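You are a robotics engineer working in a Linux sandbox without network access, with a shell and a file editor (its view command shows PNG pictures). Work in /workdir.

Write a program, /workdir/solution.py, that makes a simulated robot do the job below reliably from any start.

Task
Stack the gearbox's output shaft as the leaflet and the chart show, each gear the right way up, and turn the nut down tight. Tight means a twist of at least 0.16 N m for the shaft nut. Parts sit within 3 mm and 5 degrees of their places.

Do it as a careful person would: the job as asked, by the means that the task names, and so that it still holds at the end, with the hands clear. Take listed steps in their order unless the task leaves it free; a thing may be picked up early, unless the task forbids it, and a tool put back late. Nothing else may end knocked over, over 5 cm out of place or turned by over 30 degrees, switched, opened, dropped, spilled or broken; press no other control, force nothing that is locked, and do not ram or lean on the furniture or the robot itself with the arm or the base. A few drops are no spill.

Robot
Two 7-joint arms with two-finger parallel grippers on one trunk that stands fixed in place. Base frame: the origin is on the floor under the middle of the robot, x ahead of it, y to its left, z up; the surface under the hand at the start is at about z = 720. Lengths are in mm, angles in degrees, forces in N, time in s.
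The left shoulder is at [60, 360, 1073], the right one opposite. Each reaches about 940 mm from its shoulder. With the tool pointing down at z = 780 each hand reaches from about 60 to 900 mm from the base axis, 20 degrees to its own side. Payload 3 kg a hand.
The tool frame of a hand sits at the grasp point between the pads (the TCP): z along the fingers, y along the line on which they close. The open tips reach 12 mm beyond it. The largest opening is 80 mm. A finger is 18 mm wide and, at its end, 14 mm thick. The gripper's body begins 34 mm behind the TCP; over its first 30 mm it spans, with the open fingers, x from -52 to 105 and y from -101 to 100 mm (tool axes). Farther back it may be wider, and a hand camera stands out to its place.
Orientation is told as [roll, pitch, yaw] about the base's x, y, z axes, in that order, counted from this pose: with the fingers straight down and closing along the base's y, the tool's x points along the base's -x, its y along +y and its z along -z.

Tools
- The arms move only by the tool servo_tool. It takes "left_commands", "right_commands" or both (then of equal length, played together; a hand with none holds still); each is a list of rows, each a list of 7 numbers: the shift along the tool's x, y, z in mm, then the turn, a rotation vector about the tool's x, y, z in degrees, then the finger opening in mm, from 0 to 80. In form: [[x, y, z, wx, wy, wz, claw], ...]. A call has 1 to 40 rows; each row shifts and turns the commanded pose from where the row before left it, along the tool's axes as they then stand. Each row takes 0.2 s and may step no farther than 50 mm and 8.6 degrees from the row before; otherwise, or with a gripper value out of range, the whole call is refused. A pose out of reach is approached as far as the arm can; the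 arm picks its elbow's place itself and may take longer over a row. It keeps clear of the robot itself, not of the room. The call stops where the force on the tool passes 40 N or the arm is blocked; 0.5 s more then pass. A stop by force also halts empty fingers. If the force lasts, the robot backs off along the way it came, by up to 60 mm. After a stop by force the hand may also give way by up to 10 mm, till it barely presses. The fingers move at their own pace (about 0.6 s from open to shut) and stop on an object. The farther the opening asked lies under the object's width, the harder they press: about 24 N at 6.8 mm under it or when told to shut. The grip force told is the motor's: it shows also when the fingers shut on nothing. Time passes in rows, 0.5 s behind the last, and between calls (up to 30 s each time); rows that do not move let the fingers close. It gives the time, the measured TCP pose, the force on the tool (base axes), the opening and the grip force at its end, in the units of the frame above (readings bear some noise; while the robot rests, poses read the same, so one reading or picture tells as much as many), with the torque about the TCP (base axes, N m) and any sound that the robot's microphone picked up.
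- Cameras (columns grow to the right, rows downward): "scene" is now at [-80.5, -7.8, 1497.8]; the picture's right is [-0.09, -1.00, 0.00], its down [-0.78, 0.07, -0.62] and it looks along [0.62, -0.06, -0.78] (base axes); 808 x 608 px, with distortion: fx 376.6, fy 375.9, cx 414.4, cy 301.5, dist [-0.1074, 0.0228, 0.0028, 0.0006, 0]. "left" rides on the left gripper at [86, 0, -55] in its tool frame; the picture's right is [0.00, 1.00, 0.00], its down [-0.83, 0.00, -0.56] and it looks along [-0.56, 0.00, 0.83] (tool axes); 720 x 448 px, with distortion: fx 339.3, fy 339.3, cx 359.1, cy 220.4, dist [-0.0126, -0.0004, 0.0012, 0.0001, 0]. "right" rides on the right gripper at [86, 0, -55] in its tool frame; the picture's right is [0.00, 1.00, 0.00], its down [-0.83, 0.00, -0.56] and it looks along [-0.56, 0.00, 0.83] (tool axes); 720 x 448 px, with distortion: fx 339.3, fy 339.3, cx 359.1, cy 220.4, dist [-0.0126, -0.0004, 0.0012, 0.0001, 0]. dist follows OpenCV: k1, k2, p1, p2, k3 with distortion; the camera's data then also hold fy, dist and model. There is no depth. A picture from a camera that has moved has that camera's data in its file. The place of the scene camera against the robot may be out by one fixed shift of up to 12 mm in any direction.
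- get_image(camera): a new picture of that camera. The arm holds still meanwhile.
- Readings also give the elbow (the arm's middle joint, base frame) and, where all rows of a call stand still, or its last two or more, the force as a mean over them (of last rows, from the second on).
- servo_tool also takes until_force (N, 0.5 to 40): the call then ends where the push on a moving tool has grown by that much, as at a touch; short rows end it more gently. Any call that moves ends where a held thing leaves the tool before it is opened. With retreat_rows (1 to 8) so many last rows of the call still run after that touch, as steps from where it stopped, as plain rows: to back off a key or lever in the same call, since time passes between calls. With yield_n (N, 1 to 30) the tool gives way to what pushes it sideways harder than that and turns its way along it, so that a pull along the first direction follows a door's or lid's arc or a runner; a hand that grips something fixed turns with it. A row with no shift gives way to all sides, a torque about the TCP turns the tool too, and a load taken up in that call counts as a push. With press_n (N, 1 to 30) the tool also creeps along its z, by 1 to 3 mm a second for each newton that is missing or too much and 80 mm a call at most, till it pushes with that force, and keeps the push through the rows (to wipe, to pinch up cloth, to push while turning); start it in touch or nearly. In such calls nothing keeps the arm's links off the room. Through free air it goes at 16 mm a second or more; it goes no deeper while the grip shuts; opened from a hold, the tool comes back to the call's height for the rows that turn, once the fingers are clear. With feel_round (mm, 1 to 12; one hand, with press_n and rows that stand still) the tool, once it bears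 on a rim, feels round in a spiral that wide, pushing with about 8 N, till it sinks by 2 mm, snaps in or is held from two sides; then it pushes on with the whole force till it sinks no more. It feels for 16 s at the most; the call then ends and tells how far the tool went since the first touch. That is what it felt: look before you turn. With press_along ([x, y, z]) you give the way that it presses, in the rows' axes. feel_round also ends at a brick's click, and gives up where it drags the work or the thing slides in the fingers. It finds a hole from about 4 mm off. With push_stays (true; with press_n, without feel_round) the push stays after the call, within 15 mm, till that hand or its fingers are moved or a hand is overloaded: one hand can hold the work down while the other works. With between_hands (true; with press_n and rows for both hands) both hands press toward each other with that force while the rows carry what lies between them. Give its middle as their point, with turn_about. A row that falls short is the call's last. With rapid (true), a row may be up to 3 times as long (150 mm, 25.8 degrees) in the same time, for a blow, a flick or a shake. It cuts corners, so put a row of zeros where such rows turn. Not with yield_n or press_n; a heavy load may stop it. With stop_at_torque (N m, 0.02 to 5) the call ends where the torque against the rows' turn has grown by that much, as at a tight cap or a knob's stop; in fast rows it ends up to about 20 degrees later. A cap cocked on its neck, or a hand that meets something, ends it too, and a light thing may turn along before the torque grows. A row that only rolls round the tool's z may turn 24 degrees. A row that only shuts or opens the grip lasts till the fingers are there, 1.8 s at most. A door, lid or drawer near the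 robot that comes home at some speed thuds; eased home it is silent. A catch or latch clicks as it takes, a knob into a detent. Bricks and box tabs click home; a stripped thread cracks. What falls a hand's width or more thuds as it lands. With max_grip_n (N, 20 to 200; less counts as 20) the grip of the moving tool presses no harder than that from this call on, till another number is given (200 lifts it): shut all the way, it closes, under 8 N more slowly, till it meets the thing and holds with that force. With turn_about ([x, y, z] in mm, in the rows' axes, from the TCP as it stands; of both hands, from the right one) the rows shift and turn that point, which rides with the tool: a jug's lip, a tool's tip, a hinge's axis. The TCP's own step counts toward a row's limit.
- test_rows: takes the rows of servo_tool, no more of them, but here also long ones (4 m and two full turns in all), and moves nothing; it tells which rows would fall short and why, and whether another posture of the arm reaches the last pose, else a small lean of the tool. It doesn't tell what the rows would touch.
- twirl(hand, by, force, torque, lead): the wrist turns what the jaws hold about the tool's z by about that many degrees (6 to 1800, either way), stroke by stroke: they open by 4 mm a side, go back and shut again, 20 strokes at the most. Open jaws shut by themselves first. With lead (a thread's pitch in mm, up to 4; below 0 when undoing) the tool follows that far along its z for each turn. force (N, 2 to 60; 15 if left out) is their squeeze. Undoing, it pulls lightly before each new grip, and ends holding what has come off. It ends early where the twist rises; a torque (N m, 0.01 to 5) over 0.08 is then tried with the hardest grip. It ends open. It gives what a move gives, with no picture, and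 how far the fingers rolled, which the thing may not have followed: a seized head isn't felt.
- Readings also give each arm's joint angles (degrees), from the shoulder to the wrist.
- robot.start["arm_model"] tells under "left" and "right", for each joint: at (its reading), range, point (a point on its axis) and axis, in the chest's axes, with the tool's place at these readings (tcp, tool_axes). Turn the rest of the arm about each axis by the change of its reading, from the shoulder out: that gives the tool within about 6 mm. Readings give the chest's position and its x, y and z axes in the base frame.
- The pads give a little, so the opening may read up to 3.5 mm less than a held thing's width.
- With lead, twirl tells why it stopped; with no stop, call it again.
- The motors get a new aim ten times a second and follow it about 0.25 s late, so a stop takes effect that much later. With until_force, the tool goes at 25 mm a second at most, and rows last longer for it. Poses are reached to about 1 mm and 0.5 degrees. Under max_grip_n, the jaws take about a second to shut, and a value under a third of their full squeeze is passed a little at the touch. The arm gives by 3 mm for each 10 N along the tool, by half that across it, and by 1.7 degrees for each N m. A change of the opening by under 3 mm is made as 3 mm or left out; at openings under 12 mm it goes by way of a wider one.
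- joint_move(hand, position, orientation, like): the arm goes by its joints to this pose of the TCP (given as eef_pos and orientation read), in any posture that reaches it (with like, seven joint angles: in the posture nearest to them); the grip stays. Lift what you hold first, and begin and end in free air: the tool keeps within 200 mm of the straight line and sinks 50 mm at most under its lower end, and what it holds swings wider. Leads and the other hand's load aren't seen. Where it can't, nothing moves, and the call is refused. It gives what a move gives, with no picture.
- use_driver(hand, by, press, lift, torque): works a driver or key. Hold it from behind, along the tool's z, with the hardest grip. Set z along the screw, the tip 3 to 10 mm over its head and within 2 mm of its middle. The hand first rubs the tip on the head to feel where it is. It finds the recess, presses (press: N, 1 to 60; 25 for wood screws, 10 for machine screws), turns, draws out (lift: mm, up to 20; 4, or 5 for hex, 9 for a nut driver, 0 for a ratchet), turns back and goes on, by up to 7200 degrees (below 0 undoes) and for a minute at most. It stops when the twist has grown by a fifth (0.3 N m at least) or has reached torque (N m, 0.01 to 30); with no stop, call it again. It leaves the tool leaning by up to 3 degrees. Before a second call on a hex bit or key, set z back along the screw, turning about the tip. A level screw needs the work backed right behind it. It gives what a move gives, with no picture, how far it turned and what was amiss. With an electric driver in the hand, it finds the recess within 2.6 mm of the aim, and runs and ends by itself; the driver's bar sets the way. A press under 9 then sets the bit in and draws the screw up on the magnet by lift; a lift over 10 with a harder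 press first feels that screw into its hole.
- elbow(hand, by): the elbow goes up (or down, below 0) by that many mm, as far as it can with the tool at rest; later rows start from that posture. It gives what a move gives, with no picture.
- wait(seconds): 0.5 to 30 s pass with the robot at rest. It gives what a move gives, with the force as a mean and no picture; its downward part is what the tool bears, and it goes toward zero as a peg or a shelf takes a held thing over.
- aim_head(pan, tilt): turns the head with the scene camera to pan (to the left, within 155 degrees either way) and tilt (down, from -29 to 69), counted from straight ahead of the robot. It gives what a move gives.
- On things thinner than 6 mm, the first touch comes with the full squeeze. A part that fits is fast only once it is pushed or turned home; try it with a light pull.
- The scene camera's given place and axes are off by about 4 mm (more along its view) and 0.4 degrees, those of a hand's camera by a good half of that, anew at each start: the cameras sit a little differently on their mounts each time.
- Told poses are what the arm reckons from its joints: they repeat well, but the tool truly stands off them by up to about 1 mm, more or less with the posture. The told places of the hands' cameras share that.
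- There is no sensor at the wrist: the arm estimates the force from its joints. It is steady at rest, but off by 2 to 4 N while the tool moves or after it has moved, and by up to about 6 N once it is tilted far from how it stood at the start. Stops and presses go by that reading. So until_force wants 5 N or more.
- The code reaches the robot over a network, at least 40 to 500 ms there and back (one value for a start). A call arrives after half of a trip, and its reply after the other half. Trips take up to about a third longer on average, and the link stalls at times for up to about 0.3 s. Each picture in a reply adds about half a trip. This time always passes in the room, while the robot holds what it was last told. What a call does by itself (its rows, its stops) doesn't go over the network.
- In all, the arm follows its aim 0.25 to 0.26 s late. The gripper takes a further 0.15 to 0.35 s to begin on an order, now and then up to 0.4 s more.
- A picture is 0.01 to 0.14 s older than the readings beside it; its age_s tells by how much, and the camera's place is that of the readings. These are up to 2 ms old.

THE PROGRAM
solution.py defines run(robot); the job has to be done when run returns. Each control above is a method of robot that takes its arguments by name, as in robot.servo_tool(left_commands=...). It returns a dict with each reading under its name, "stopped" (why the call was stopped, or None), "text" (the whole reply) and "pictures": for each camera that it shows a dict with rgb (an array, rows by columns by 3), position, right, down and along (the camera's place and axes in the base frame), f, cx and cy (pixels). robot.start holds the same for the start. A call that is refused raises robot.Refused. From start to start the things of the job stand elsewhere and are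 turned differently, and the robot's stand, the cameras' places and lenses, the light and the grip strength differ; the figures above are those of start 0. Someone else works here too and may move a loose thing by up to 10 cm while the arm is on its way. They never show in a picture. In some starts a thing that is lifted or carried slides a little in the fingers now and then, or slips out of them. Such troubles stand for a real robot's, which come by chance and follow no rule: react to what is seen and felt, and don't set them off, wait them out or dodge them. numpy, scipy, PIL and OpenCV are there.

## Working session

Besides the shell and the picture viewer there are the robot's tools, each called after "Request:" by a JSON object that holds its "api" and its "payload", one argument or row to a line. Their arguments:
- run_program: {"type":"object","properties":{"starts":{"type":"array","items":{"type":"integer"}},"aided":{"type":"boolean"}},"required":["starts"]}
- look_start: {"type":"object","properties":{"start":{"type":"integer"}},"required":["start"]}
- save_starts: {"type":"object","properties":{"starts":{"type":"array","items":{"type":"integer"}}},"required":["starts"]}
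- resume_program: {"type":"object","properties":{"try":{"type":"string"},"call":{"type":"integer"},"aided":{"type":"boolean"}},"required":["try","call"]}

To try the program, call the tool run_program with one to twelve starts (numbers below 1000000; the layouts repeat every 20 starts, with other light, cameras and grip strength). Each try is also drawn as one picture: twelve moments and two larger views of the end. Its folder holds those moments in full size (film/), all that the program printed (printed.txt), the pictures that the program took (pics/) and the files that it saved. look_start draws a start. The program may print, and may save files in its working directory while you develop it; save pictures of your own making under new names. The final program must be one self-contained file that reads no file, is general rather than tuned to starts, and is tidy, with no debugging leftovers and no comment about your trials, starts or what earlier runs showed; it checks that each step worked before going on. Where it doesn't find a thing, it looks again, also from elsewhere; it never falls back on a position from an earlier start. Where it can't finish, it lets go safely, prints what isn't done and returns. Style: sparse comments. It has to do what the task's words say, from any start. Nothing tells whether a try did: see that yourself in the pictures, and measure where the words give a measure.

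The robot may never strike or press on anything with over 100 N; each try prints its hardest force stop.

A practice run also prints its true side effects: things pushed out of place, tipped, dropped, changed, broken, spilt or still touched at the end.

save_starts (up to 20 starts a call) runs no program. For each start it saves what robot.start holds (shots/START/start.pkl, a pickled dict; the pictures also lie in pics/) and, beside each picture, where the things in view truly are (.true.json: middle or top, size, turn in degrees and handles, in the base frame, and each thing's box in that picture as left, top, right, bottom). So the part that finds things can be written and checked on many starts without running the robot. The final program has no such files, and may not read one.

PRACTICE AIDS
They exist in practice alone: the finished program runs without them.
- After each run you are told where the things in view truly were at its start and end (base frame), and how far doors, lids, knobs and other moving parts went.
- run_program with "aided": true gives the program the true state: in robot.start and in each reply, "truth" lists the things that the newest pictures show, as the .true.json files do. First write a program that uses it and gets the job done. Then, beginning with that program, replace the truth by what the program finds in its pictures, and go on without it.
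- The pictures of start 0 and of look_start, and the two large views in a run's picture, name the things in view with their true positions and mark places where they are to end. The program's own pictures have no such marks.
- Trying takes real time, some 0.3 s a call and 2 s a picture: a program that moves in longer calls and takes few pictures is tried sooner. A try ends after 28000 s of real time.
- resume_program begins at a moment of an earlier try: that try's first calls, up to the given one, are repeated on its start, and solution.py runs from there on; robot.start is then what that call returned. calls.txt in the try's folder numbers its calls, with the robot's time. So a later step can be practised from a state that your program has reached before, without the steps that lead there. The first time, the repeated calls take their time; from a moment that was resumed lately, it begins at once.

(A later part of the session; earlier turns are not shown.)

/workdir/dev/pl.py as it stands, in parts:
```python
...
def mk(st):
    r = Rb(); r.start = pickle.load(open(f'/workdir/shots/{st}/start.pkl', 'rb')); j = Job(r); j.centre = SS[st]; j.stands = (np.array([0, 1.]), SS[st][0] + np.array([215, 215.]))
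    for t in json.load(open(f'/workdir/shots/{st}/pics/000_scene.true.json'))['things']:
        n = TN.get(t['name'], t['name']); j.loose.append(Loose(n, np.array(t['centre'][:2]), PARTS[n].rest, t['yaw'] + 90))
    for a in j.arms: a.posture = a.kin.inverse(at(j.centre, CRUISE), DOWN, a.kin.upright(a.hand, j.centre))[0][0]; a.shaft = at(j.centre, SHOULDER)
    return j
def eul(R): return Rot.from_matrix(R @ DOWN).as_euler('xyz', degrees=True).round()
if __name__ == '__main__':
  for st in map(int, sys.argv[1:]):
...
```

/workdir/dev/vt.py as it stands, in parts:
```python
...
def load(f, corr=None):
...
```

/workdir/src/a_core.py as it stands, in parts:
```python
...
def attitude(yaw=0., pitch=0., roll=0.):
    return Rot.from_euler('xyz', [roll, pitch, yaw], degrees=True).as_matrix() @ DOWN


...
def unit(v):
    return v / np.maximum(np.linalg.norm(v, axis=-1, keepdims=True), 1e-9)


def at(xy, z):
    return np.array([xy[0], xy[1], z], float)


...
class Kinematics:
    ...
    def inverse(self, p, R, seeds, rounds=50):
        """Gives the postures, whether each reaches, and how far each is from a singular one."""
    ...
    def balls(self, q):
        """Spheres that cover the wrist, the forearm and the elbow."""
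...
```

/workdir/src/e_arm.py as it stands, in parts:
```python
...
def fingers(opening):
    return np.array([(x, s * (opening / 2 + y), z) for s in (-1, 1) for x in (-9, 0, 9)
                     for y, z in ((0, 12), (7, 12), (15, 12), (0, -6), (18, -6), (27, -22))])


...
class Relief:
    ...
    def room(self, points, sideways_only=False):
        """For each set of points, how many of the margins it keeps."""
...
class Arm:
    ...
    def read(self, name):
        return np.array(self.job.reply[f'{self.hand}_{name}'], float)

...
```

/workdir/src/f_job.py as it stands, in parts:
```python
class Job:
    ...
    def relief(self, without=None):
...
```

View /workdir/runs/006_start0/film.png

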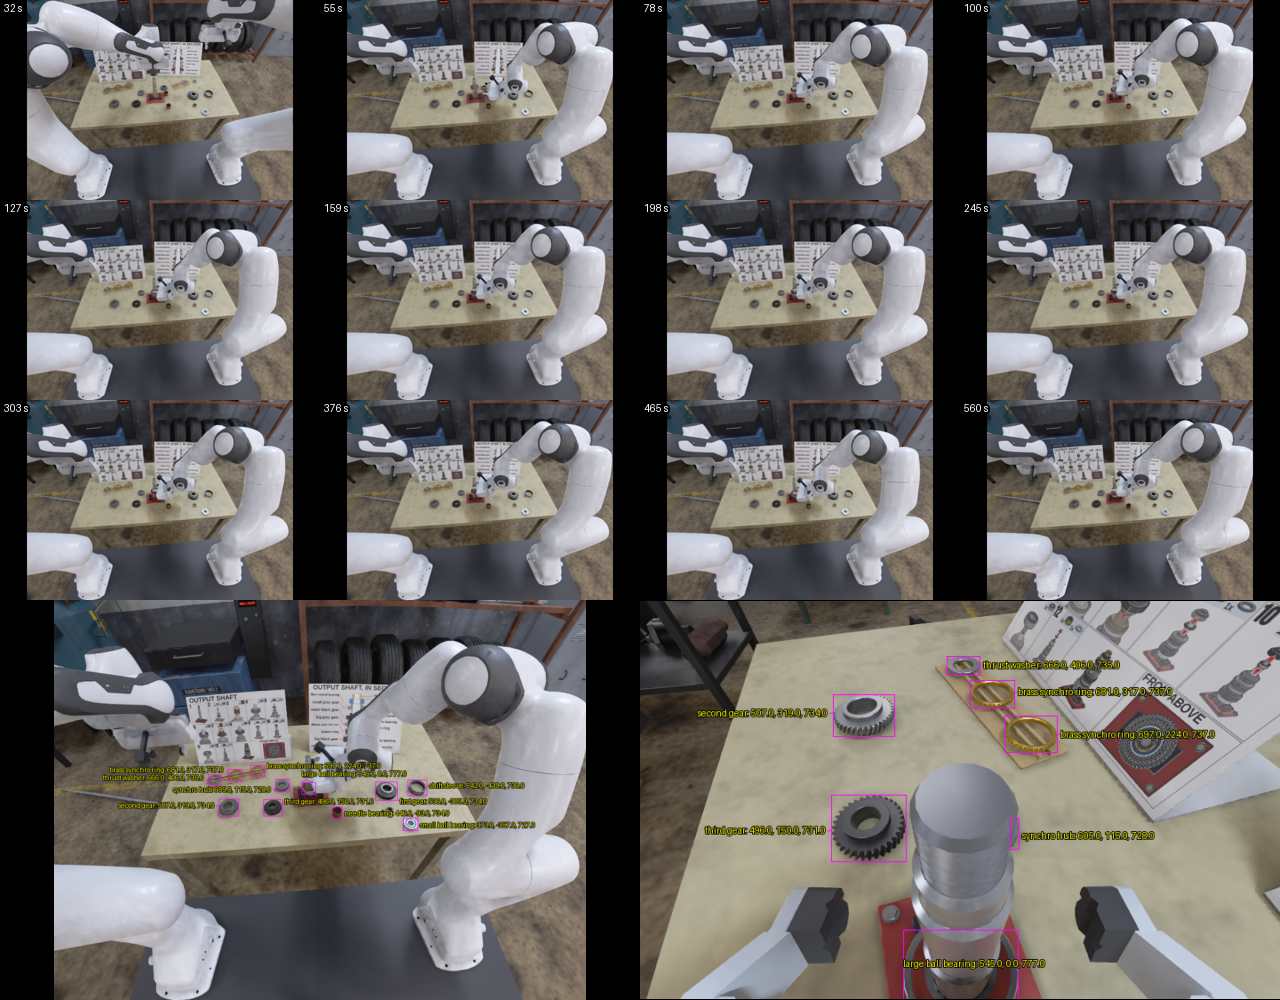

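```bash
cd /workdir && cat > dev/pl2.py <<'E'
exec(open('/workdir/dev/pl.py').read().split("if __name__")[0])
for st in (0,1,2):
    j = mk(st); relief = j.relief()
    for arm in j.arms:
        R = np.repeat([attitude(yaw, 75) for yaw in range(0, 360, 10)], 10, 0)
        p = at(j.centre, 776) - 9 * unit(R[:, :, 2] * [1, 1, 0])
        seeds = arm.posture + j.rng.uniform(-1, 1, (len(R), 7)) * [40, 20, 40, 20, 150, 50, 130] + [0, 25, 0, 0, 0, 20, -45]
        q, ok, ag = arm.kin.inverse(p, R, seeds)
        p, R, q = p[ok], R[ok], q[ok]
        c, rad = arm.kin.balls(q)
        tips, body = (p[:, None] + l @ R.transpose(0, 2, 1) for l in (fingers(34), BODY))
        print(st, arm.hand, ok.sum(), 'tips', np.bincount(relief.room(tips, True)), 'body', np.bincount(relief.room(body)), [np.bincount(relief.room(c[:, k, None] + rad[k] * SPHERE), minlength=4).tolist() for k in range(9)])
        print((c[:, :, 2] - rad).max(0))
E
OMP_NUM_THREADS=1 python3 dev/pl2.py; python3 - <<'E'
import pickle,numpy as np
s=pickle.load(open('/workdir/shots/0/start.pkl','rb'))
print(s['arm_model']['right'])
E
```

```text
0 left 160 tips [160] body [104  42  14] [[0, 0, 0, 160], [0, 0, 0, 160], [0, 0, 0, 160], [0, 0, 0, 160], [0, 0, 0, 160], [0, 0, 0, 160], [0, 0, 0, 160], [15, 0, 0, 145], [0, 0, 0, 160]]
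[ 854.57  888.7   972.31 1028.75 1066.74 1144.67 1185.08  787.56  776.62]
0 right 160 tips [160] body [101  49  10] [[0, 0, 0, 160], [0, 0, 1, 159], [0, 0, 0, 160], [0, 0, 0, 160], [0, 0, 0, 160], [0, 0, 0, 160], [0, 0, 0, 160], [14, 0, 0, 146], [0, 0, 0, 160]]
[ 854.52  888.45  972.47 1028.95 1067.15 1145.24 1186.27  787.53  776.59]
1 left 270 tips [270] body [ 65 179  26] [[0, 0, 0, 270], [0, 0, 7, 263], [0, 0, 0, 270], [0, 0, 0, 270], [0, 0, 0, 270], [0, 0, 0, 270], [0, 0, 0, 270], [64, 0, 0, 206], [0, 0, 32, 238]]
[ 854.63  888.5   971.64 1029.56 1072.63 1152.63 1216.86  787.59  776.65]
1 right 130 tips [130] body [58 72] [[0, 0, 0, 130], [0, 0, 0, 130], [0, 0, 0, 130], [0, 0, 0, 130], [0, 0, 0, 130], [0, 0, 0, 130], [0, 0, 0, 130], [10, 0, 0, 120], [0, 0, 0, 130]]
[ 854.61  888.5   972.53 1025.73 1057.84 1132.61 1160.05  787.57  776.63]
2 left 151 tips [151] body [103  48] [[0, 0, 0, 151], [0, 0, 0, 151], [0, 0, 0, 151], [0, 0, 0, 151], [0, 0, 0, 151], [0, 0, 0, 151], [0, 0, 0, 151], [8, 0, 0, 143], [0, 0, 0, 151]]
[ 854.64  888.5   972.52 1028.68 1065.64 1143.24 1182.14  787.59  776.65]
2 right 121 tips [121] body [68 53] [[0, 0, 0, 121], [0, 0, 1, 120], [0, 0, 0, 121], [0, 0, 0, 121], [0, 0, 0, 121], [0, 0, 0, 121], [0, 0, 0, 121], [0, 0, 0, 121], [0, 0, 0, 121]]
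[ 854.58  888.46  972.47 1025.06 1056.96 1131.67 1157.6   787.54  776.59]
{'at': [2.34, -20.57, 0.23, 125.94, 0.19, 74.56, 2.51], 'range': [[-164.0, 164.0], [-99.0, 99.0], [-164.0, 164.0], [6.0, 174.0], [-164.0, 164.0], [-33.0, 179.0], [-209.0, 119.0]], 'point': [[60.0, -360.0, 0.0], [60.0, -360.0, 0.0], [-50.9, -364.5, 295.9], [26.3, -361.0, 324.8], [418.0, -343.6, 302.6], [418.0, -343.6, 302.6], [506.0, -339.6, 195.6]], 'axis': [[0.0, 0.0, 1.0], [-0.0408, 0.9992, 0.0], [-0.351, -0.0143, 0.9363], [-0.0446, 0.999, -0.0014], [0.9633, 0.0426, -0.2652], [-0.0437, 0.999, 0.0018], [0.001, 0.0019, -1.0]], 'slides': [False, False, False, False, False, False, False], 'tcp': [506.1, -339.4, 95.6], 'tool_axes': [[-1.0, 0.0001, -0.001], [0.0001, 1.0, 0.0019], [0.001, 0.0019, -1.0]]}
```

```bash
cd /workdir && grep -n "" runs/008_start0/printed.txt | cut -c1-420 | sed -n '1,12p;36,62p'
```

```text
1:ring2 58.1
2:ring2 58.1
3:STOP stopped in row 8 (left hand): the force on the tool changed by as much as was asked; the c
4: t 455.4 left [544.8, 0.5, 905.9] [0.0, 0.1, -0.2] F [-0.9, -1.4, 2.1] M [0.0, -0.13, -0.22] open 58.1 23.8 q [24.0, 22.2, 13.0, 115.1, -6.9, 43.5, 41.0]
5:DROP ring2 ['stops so far: 3, the hardest at 53 N'] [('shift sle', [545.0, 0.0, 877.0], 11), ('brass syn', [547.0, -1.0, 888.0], 13)]
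6:needle2 35.0
7: t 490.2 right [544.3, 1.0, 904.5] [0.3, -0.1, 0.2] F [1.4, -1.0, 3.5] M [0.04, -0.12, 0.1] open 35.0 24.7 q [21.2, 22.5, 16.1, 115.3, -8.8, 43.1, 42.3]
8:   fine 5 [-0.16 -0.1   0.5 ] [1.05 0.28 1.16] [0.14 0.19 0.55]
9:DROP needle2 ['stops so far: 3, the hardest at 53 N'] [('brass syn', [548.0, -5.0, 885.0], 6), ('needle be', [544.0, 1.0, 888.0], 5)]
10:gear2 49.7
11:gear2 49.7
12:STOP stopped in row 3 (left hand): the force on the tool changed by as much as was asked; the c
36:small 49.3
37:STOP stopped in row 2 (right hand): the force on the tool changed by as much as was asked; the 
38:STOP stopped in row 10 (right hand): the force on the tool changed by as much as was asked; the
39: t 729.9 right [543.4, 0.5, 929.1] [0.0, 0.2, 0.1] F [-0.6, -0.6, 0.0] M [0.01, -0.33, 0.09] open 49.3 23.6 q [22.0, 19.9, 15.4, 114.7, -7.0, 46.3, 41.3]
40:DROP small ['stops so far: 3, the hardest at 53 N'] [('fourth ge', [545.0, 0.0, 906.0], 2), ('small bal', [544.0, 0.0, 923.0], 2)]
41:STOP stopped in row 14 (right hand): the force on the tool changed by as much as was asked; the
42: t 738.6 right [543.7, 2.1, 941.1] [0.2, -0.3, -0.4] F [-1.0, 0.0, 2.4] M [0.25, -0.19, -0.03] open 28.0 0.0 q [22.1, 18.8, 15.4, 114.5, -6.8, 47.1, 41.8]
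43:('small bal', [544.0, 1.0, 922.0], 2)
44:nutw 34.6
45:STOP stopped in row 4 (right hand): the force on the tool changed by as much as was asked; the 
46: t 766.7 right [542.9, 1.2, 941.3] [0.2, -0.2, -0.1] F [-1.5, -0.9, 1.0] M [0.11, -0.38, 0.13] open 34.6 24.8 q [20.5, 18.8, 17.1, 114.7, -7.4, 47.2, 41.8]
47:DROP nutw ['stops so far: 3, the hardest at 53 N'] [('small bal', [544.0, 2.0, 922.0], 2), ('nut washe', [545.0, 1.0, 930.0], 2)]
48:nut 30.4
49:nut 30.4
50:[{'name': 'nut washer', 'centre': [545.0, 1.0, 930.0], 'size': [36.0, 36.0, 3.0], 'yaw': -178.0, 'tilt': 2, 'foot_top_z': [928.0, 933.0]}, {'name': 'shaft nut', 'centre': [545.0, 1.0, 980.0], 'size': [27.0, 31.0, 13.0], 'yaw': -1.0, 'tilt': 1, 'foot_top_z': [974.0, 987.0]}]
51:   fine 36 [ 0.14 -0.1   2.  ] [ 0.04 -0.35 -0.07] [0.23 0.37 0.32]
52:STOP stopped in row 11 (right hand): the force on the tool changed by as much as was asked; the
53: t 833.1 right [544.9, 0.6, 948.1] [0.0, -0.1, 2.0] F [0.0, -2.0, 0.9] M [0.1, -0.39, 0.13] open 30.4 24.3 q [20.7, 18.5, 16.8, 113.9, -7.1, 48.5, 39.4]
54:('shaft nut', [545.0, 0.0, 938.0], 1)
55: t 862.2 right [544.3, 0.4, 948.5] [0.1, 0.4, 1.8] F [-1.0, -1.9, 0.0] M [0.16, -0.13, -0.09] open 47.2 0.0 q [22.9, 18.2, 14.4, 113.9, -5.6, 48.8, 38.5]
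56:['stops so far: 3, the hardest at 53 N', 'fingers rolled: 360.0', 'strokes: 3'] None [{'name': 'shaft nut', 'centre': [545.0, 0.0, 934.0], 'size': [27.0, 31.0, 13.0], 'yaw': 2.0, 'tilt': 2, 'foot_top_z': [927.0, 941.0]}]
57: t 891.5 right [544.4, 0.8, 949.0] [-0.1, 0.3, 1.9] F [0.3, -0.9, 0.1] M [-0.04, -0.05, 0.12] open 47.2 0.0 q [24.4, 18.2, 13.0, 113.7, -5.2, 49.0, 38.3]
58:['stops so far: 3, the hardest at 53 N', 'fingers rolled: 360.0', 'strokes: 3'] None [{'name': 'shaft nut', 'centre': [545.0, 0.0, 934.0], 'size': [27.0, 31.0, 13.0], 'yaw': 3.0, 'tilt': 2, 'foot_top_z': [926.0, 941.0]}]
59: t 927.2 right [544.6, 0.5, 949.1] [0.2, 0.3, 21.7] F [-0.1, -0.8, -1.4] M [0.09, -0.3, 0.01] open 46.2 0.0 q [22.3, 18.3, 15.1, 113.7, -5.9, 48.9, 18.9]
60:['stops so far: 3, the hardest at 53 N', 'fingers rolled: 192.0', 'strokes: 4', 'stopped: the twist at the wrist rose to the torque asked for'] the twist at the wrist rose to the torque asked for [{'name': 'shaft nut', 'centre': [545.0, 0.0, 933.0], 'size': [27.0, 31.0, 13.0], 'yaw': -128.0, 'tilt': 0, 'foot_top_z': [926.0, 939.0]}]
61: t 940.5 right [544.6, 0.4, 949.1] [0.2, 0.3, 6.2] F [-0.8, -1.5, -1.6] M [0.05, -0.43, 0.01] open 41.3 0.0 q [24.2, 18.1, 13.0, 113.8, -5.0, 48.8, 33.7]
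62:['stops so far: 3, the hardest at 53 N', 'fingers rolled: 2.0', 'strokes: 2', 'stopped: the twist at the wrist rose to the torque asked for'] the twist at the wrist rose to the torque asked for [{'name': 'shaft nut', 'centre': [545.0, 0.0, 933.0], 'size': [27.0, 31.0, 13.0], 'yaw': -144.0, 'tilt': 0, 'foot_top_z': [926.0, 939.0]}]
```

```bash
cd /workdir && ls runs/008_start0/*.png | tr '\n' ' ' | sed 's#runs/008_start0/##g'; cat dev/m.py; dev/m.py v/a.png 2 1 runs/008_start0/nutw_pre.png runs/008_start0/nutw_shut.png runs/008_start0/nut_down.png runs/008_start0/twirl1.png
```

```text
film.png gear2_after.png gear2_down.png gear2_hover.png gear2_pre.png gear2_shut.png gear2_side.png gear3_after.png gear3_down.png gear3_hover.png gear3_pre.png gear3_shut.png gear3_side.png gear4_after.png gear4_down.png gear4_hover.png gear4_pre.png gear4_shut.png gear4_side.png needle2_after.png needle2_down.png needle2_hover.png needle2_pre.png needle2_shut.png needle2_side.png nut_after.png nut_down.png nut_hover.png nut_pre.png nut_shut.png nutw_after.png nutw_down.png nutw_hover.png nutw_pre.png nutw_shut.png nutw_side.png ring2_after.png ring2_down.png ring2_hover.png ring2_pre.png ring2_shut.png ring2_side.png small_after.png small_down.png small_hover.png small_pre.png small_shut.png small_side.png spacer_after.png spacer_down.png spacer_hover.png spacer_pre.png spacer_shut.png spacer_side.png twirl0.png twirl1.png twirl2.png twirl3.png twirl4.png twirl5.png twirl6.png twirl7.png washer2_after.png washer2_down.png washer2_hover.png washer2_pre.png washer2_shut.png washer2_side.png #!/usr/bin/env python3
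import sys, cv2, numpy as np, os
# usage: m.py out cols scale files...
out, cols, sc = sys.argv[1], int(sys.argv[2]), float(sys.argv[3])
ims=[]
for f in sys.argv[4:]:
    crop=None
    if '@' in f: f,c=f.split('@'); crop=list(map(int,c.split(',')))
    im=cv2.imread(f)
    if 'scene' not in f and 'film' not in f and not os.environ.get('NOROT'): im=im[::-1,::-1]
    if crop: im=im[crop[1]:crop[3],crop[0]:crop[2]]
    im=cv2.resize(im,None,fx=sc,fy=sc,interpolation=cv2.INTER_CUBIC if sc>1 else cv2.INTER_AREA)
    cv2.putText(im,os.path.basename(f),(3,14),0,0.5,(0,255,255),1); ims.append(im)
H=max(i.shape[0] for i in ims); W=max(i.shape[1] for i in ims)
rows=-(-len(ims)//cols); o=np.zeros((rows*H,cols*W,3),np.uint8)
for k,i in enumerate(ims): o[k//cols*H:k//cols*H+i.shape[0],k%cols*W:k%cols*W+i.shape[1]]=i
cv2.imwrite(out,o)
```

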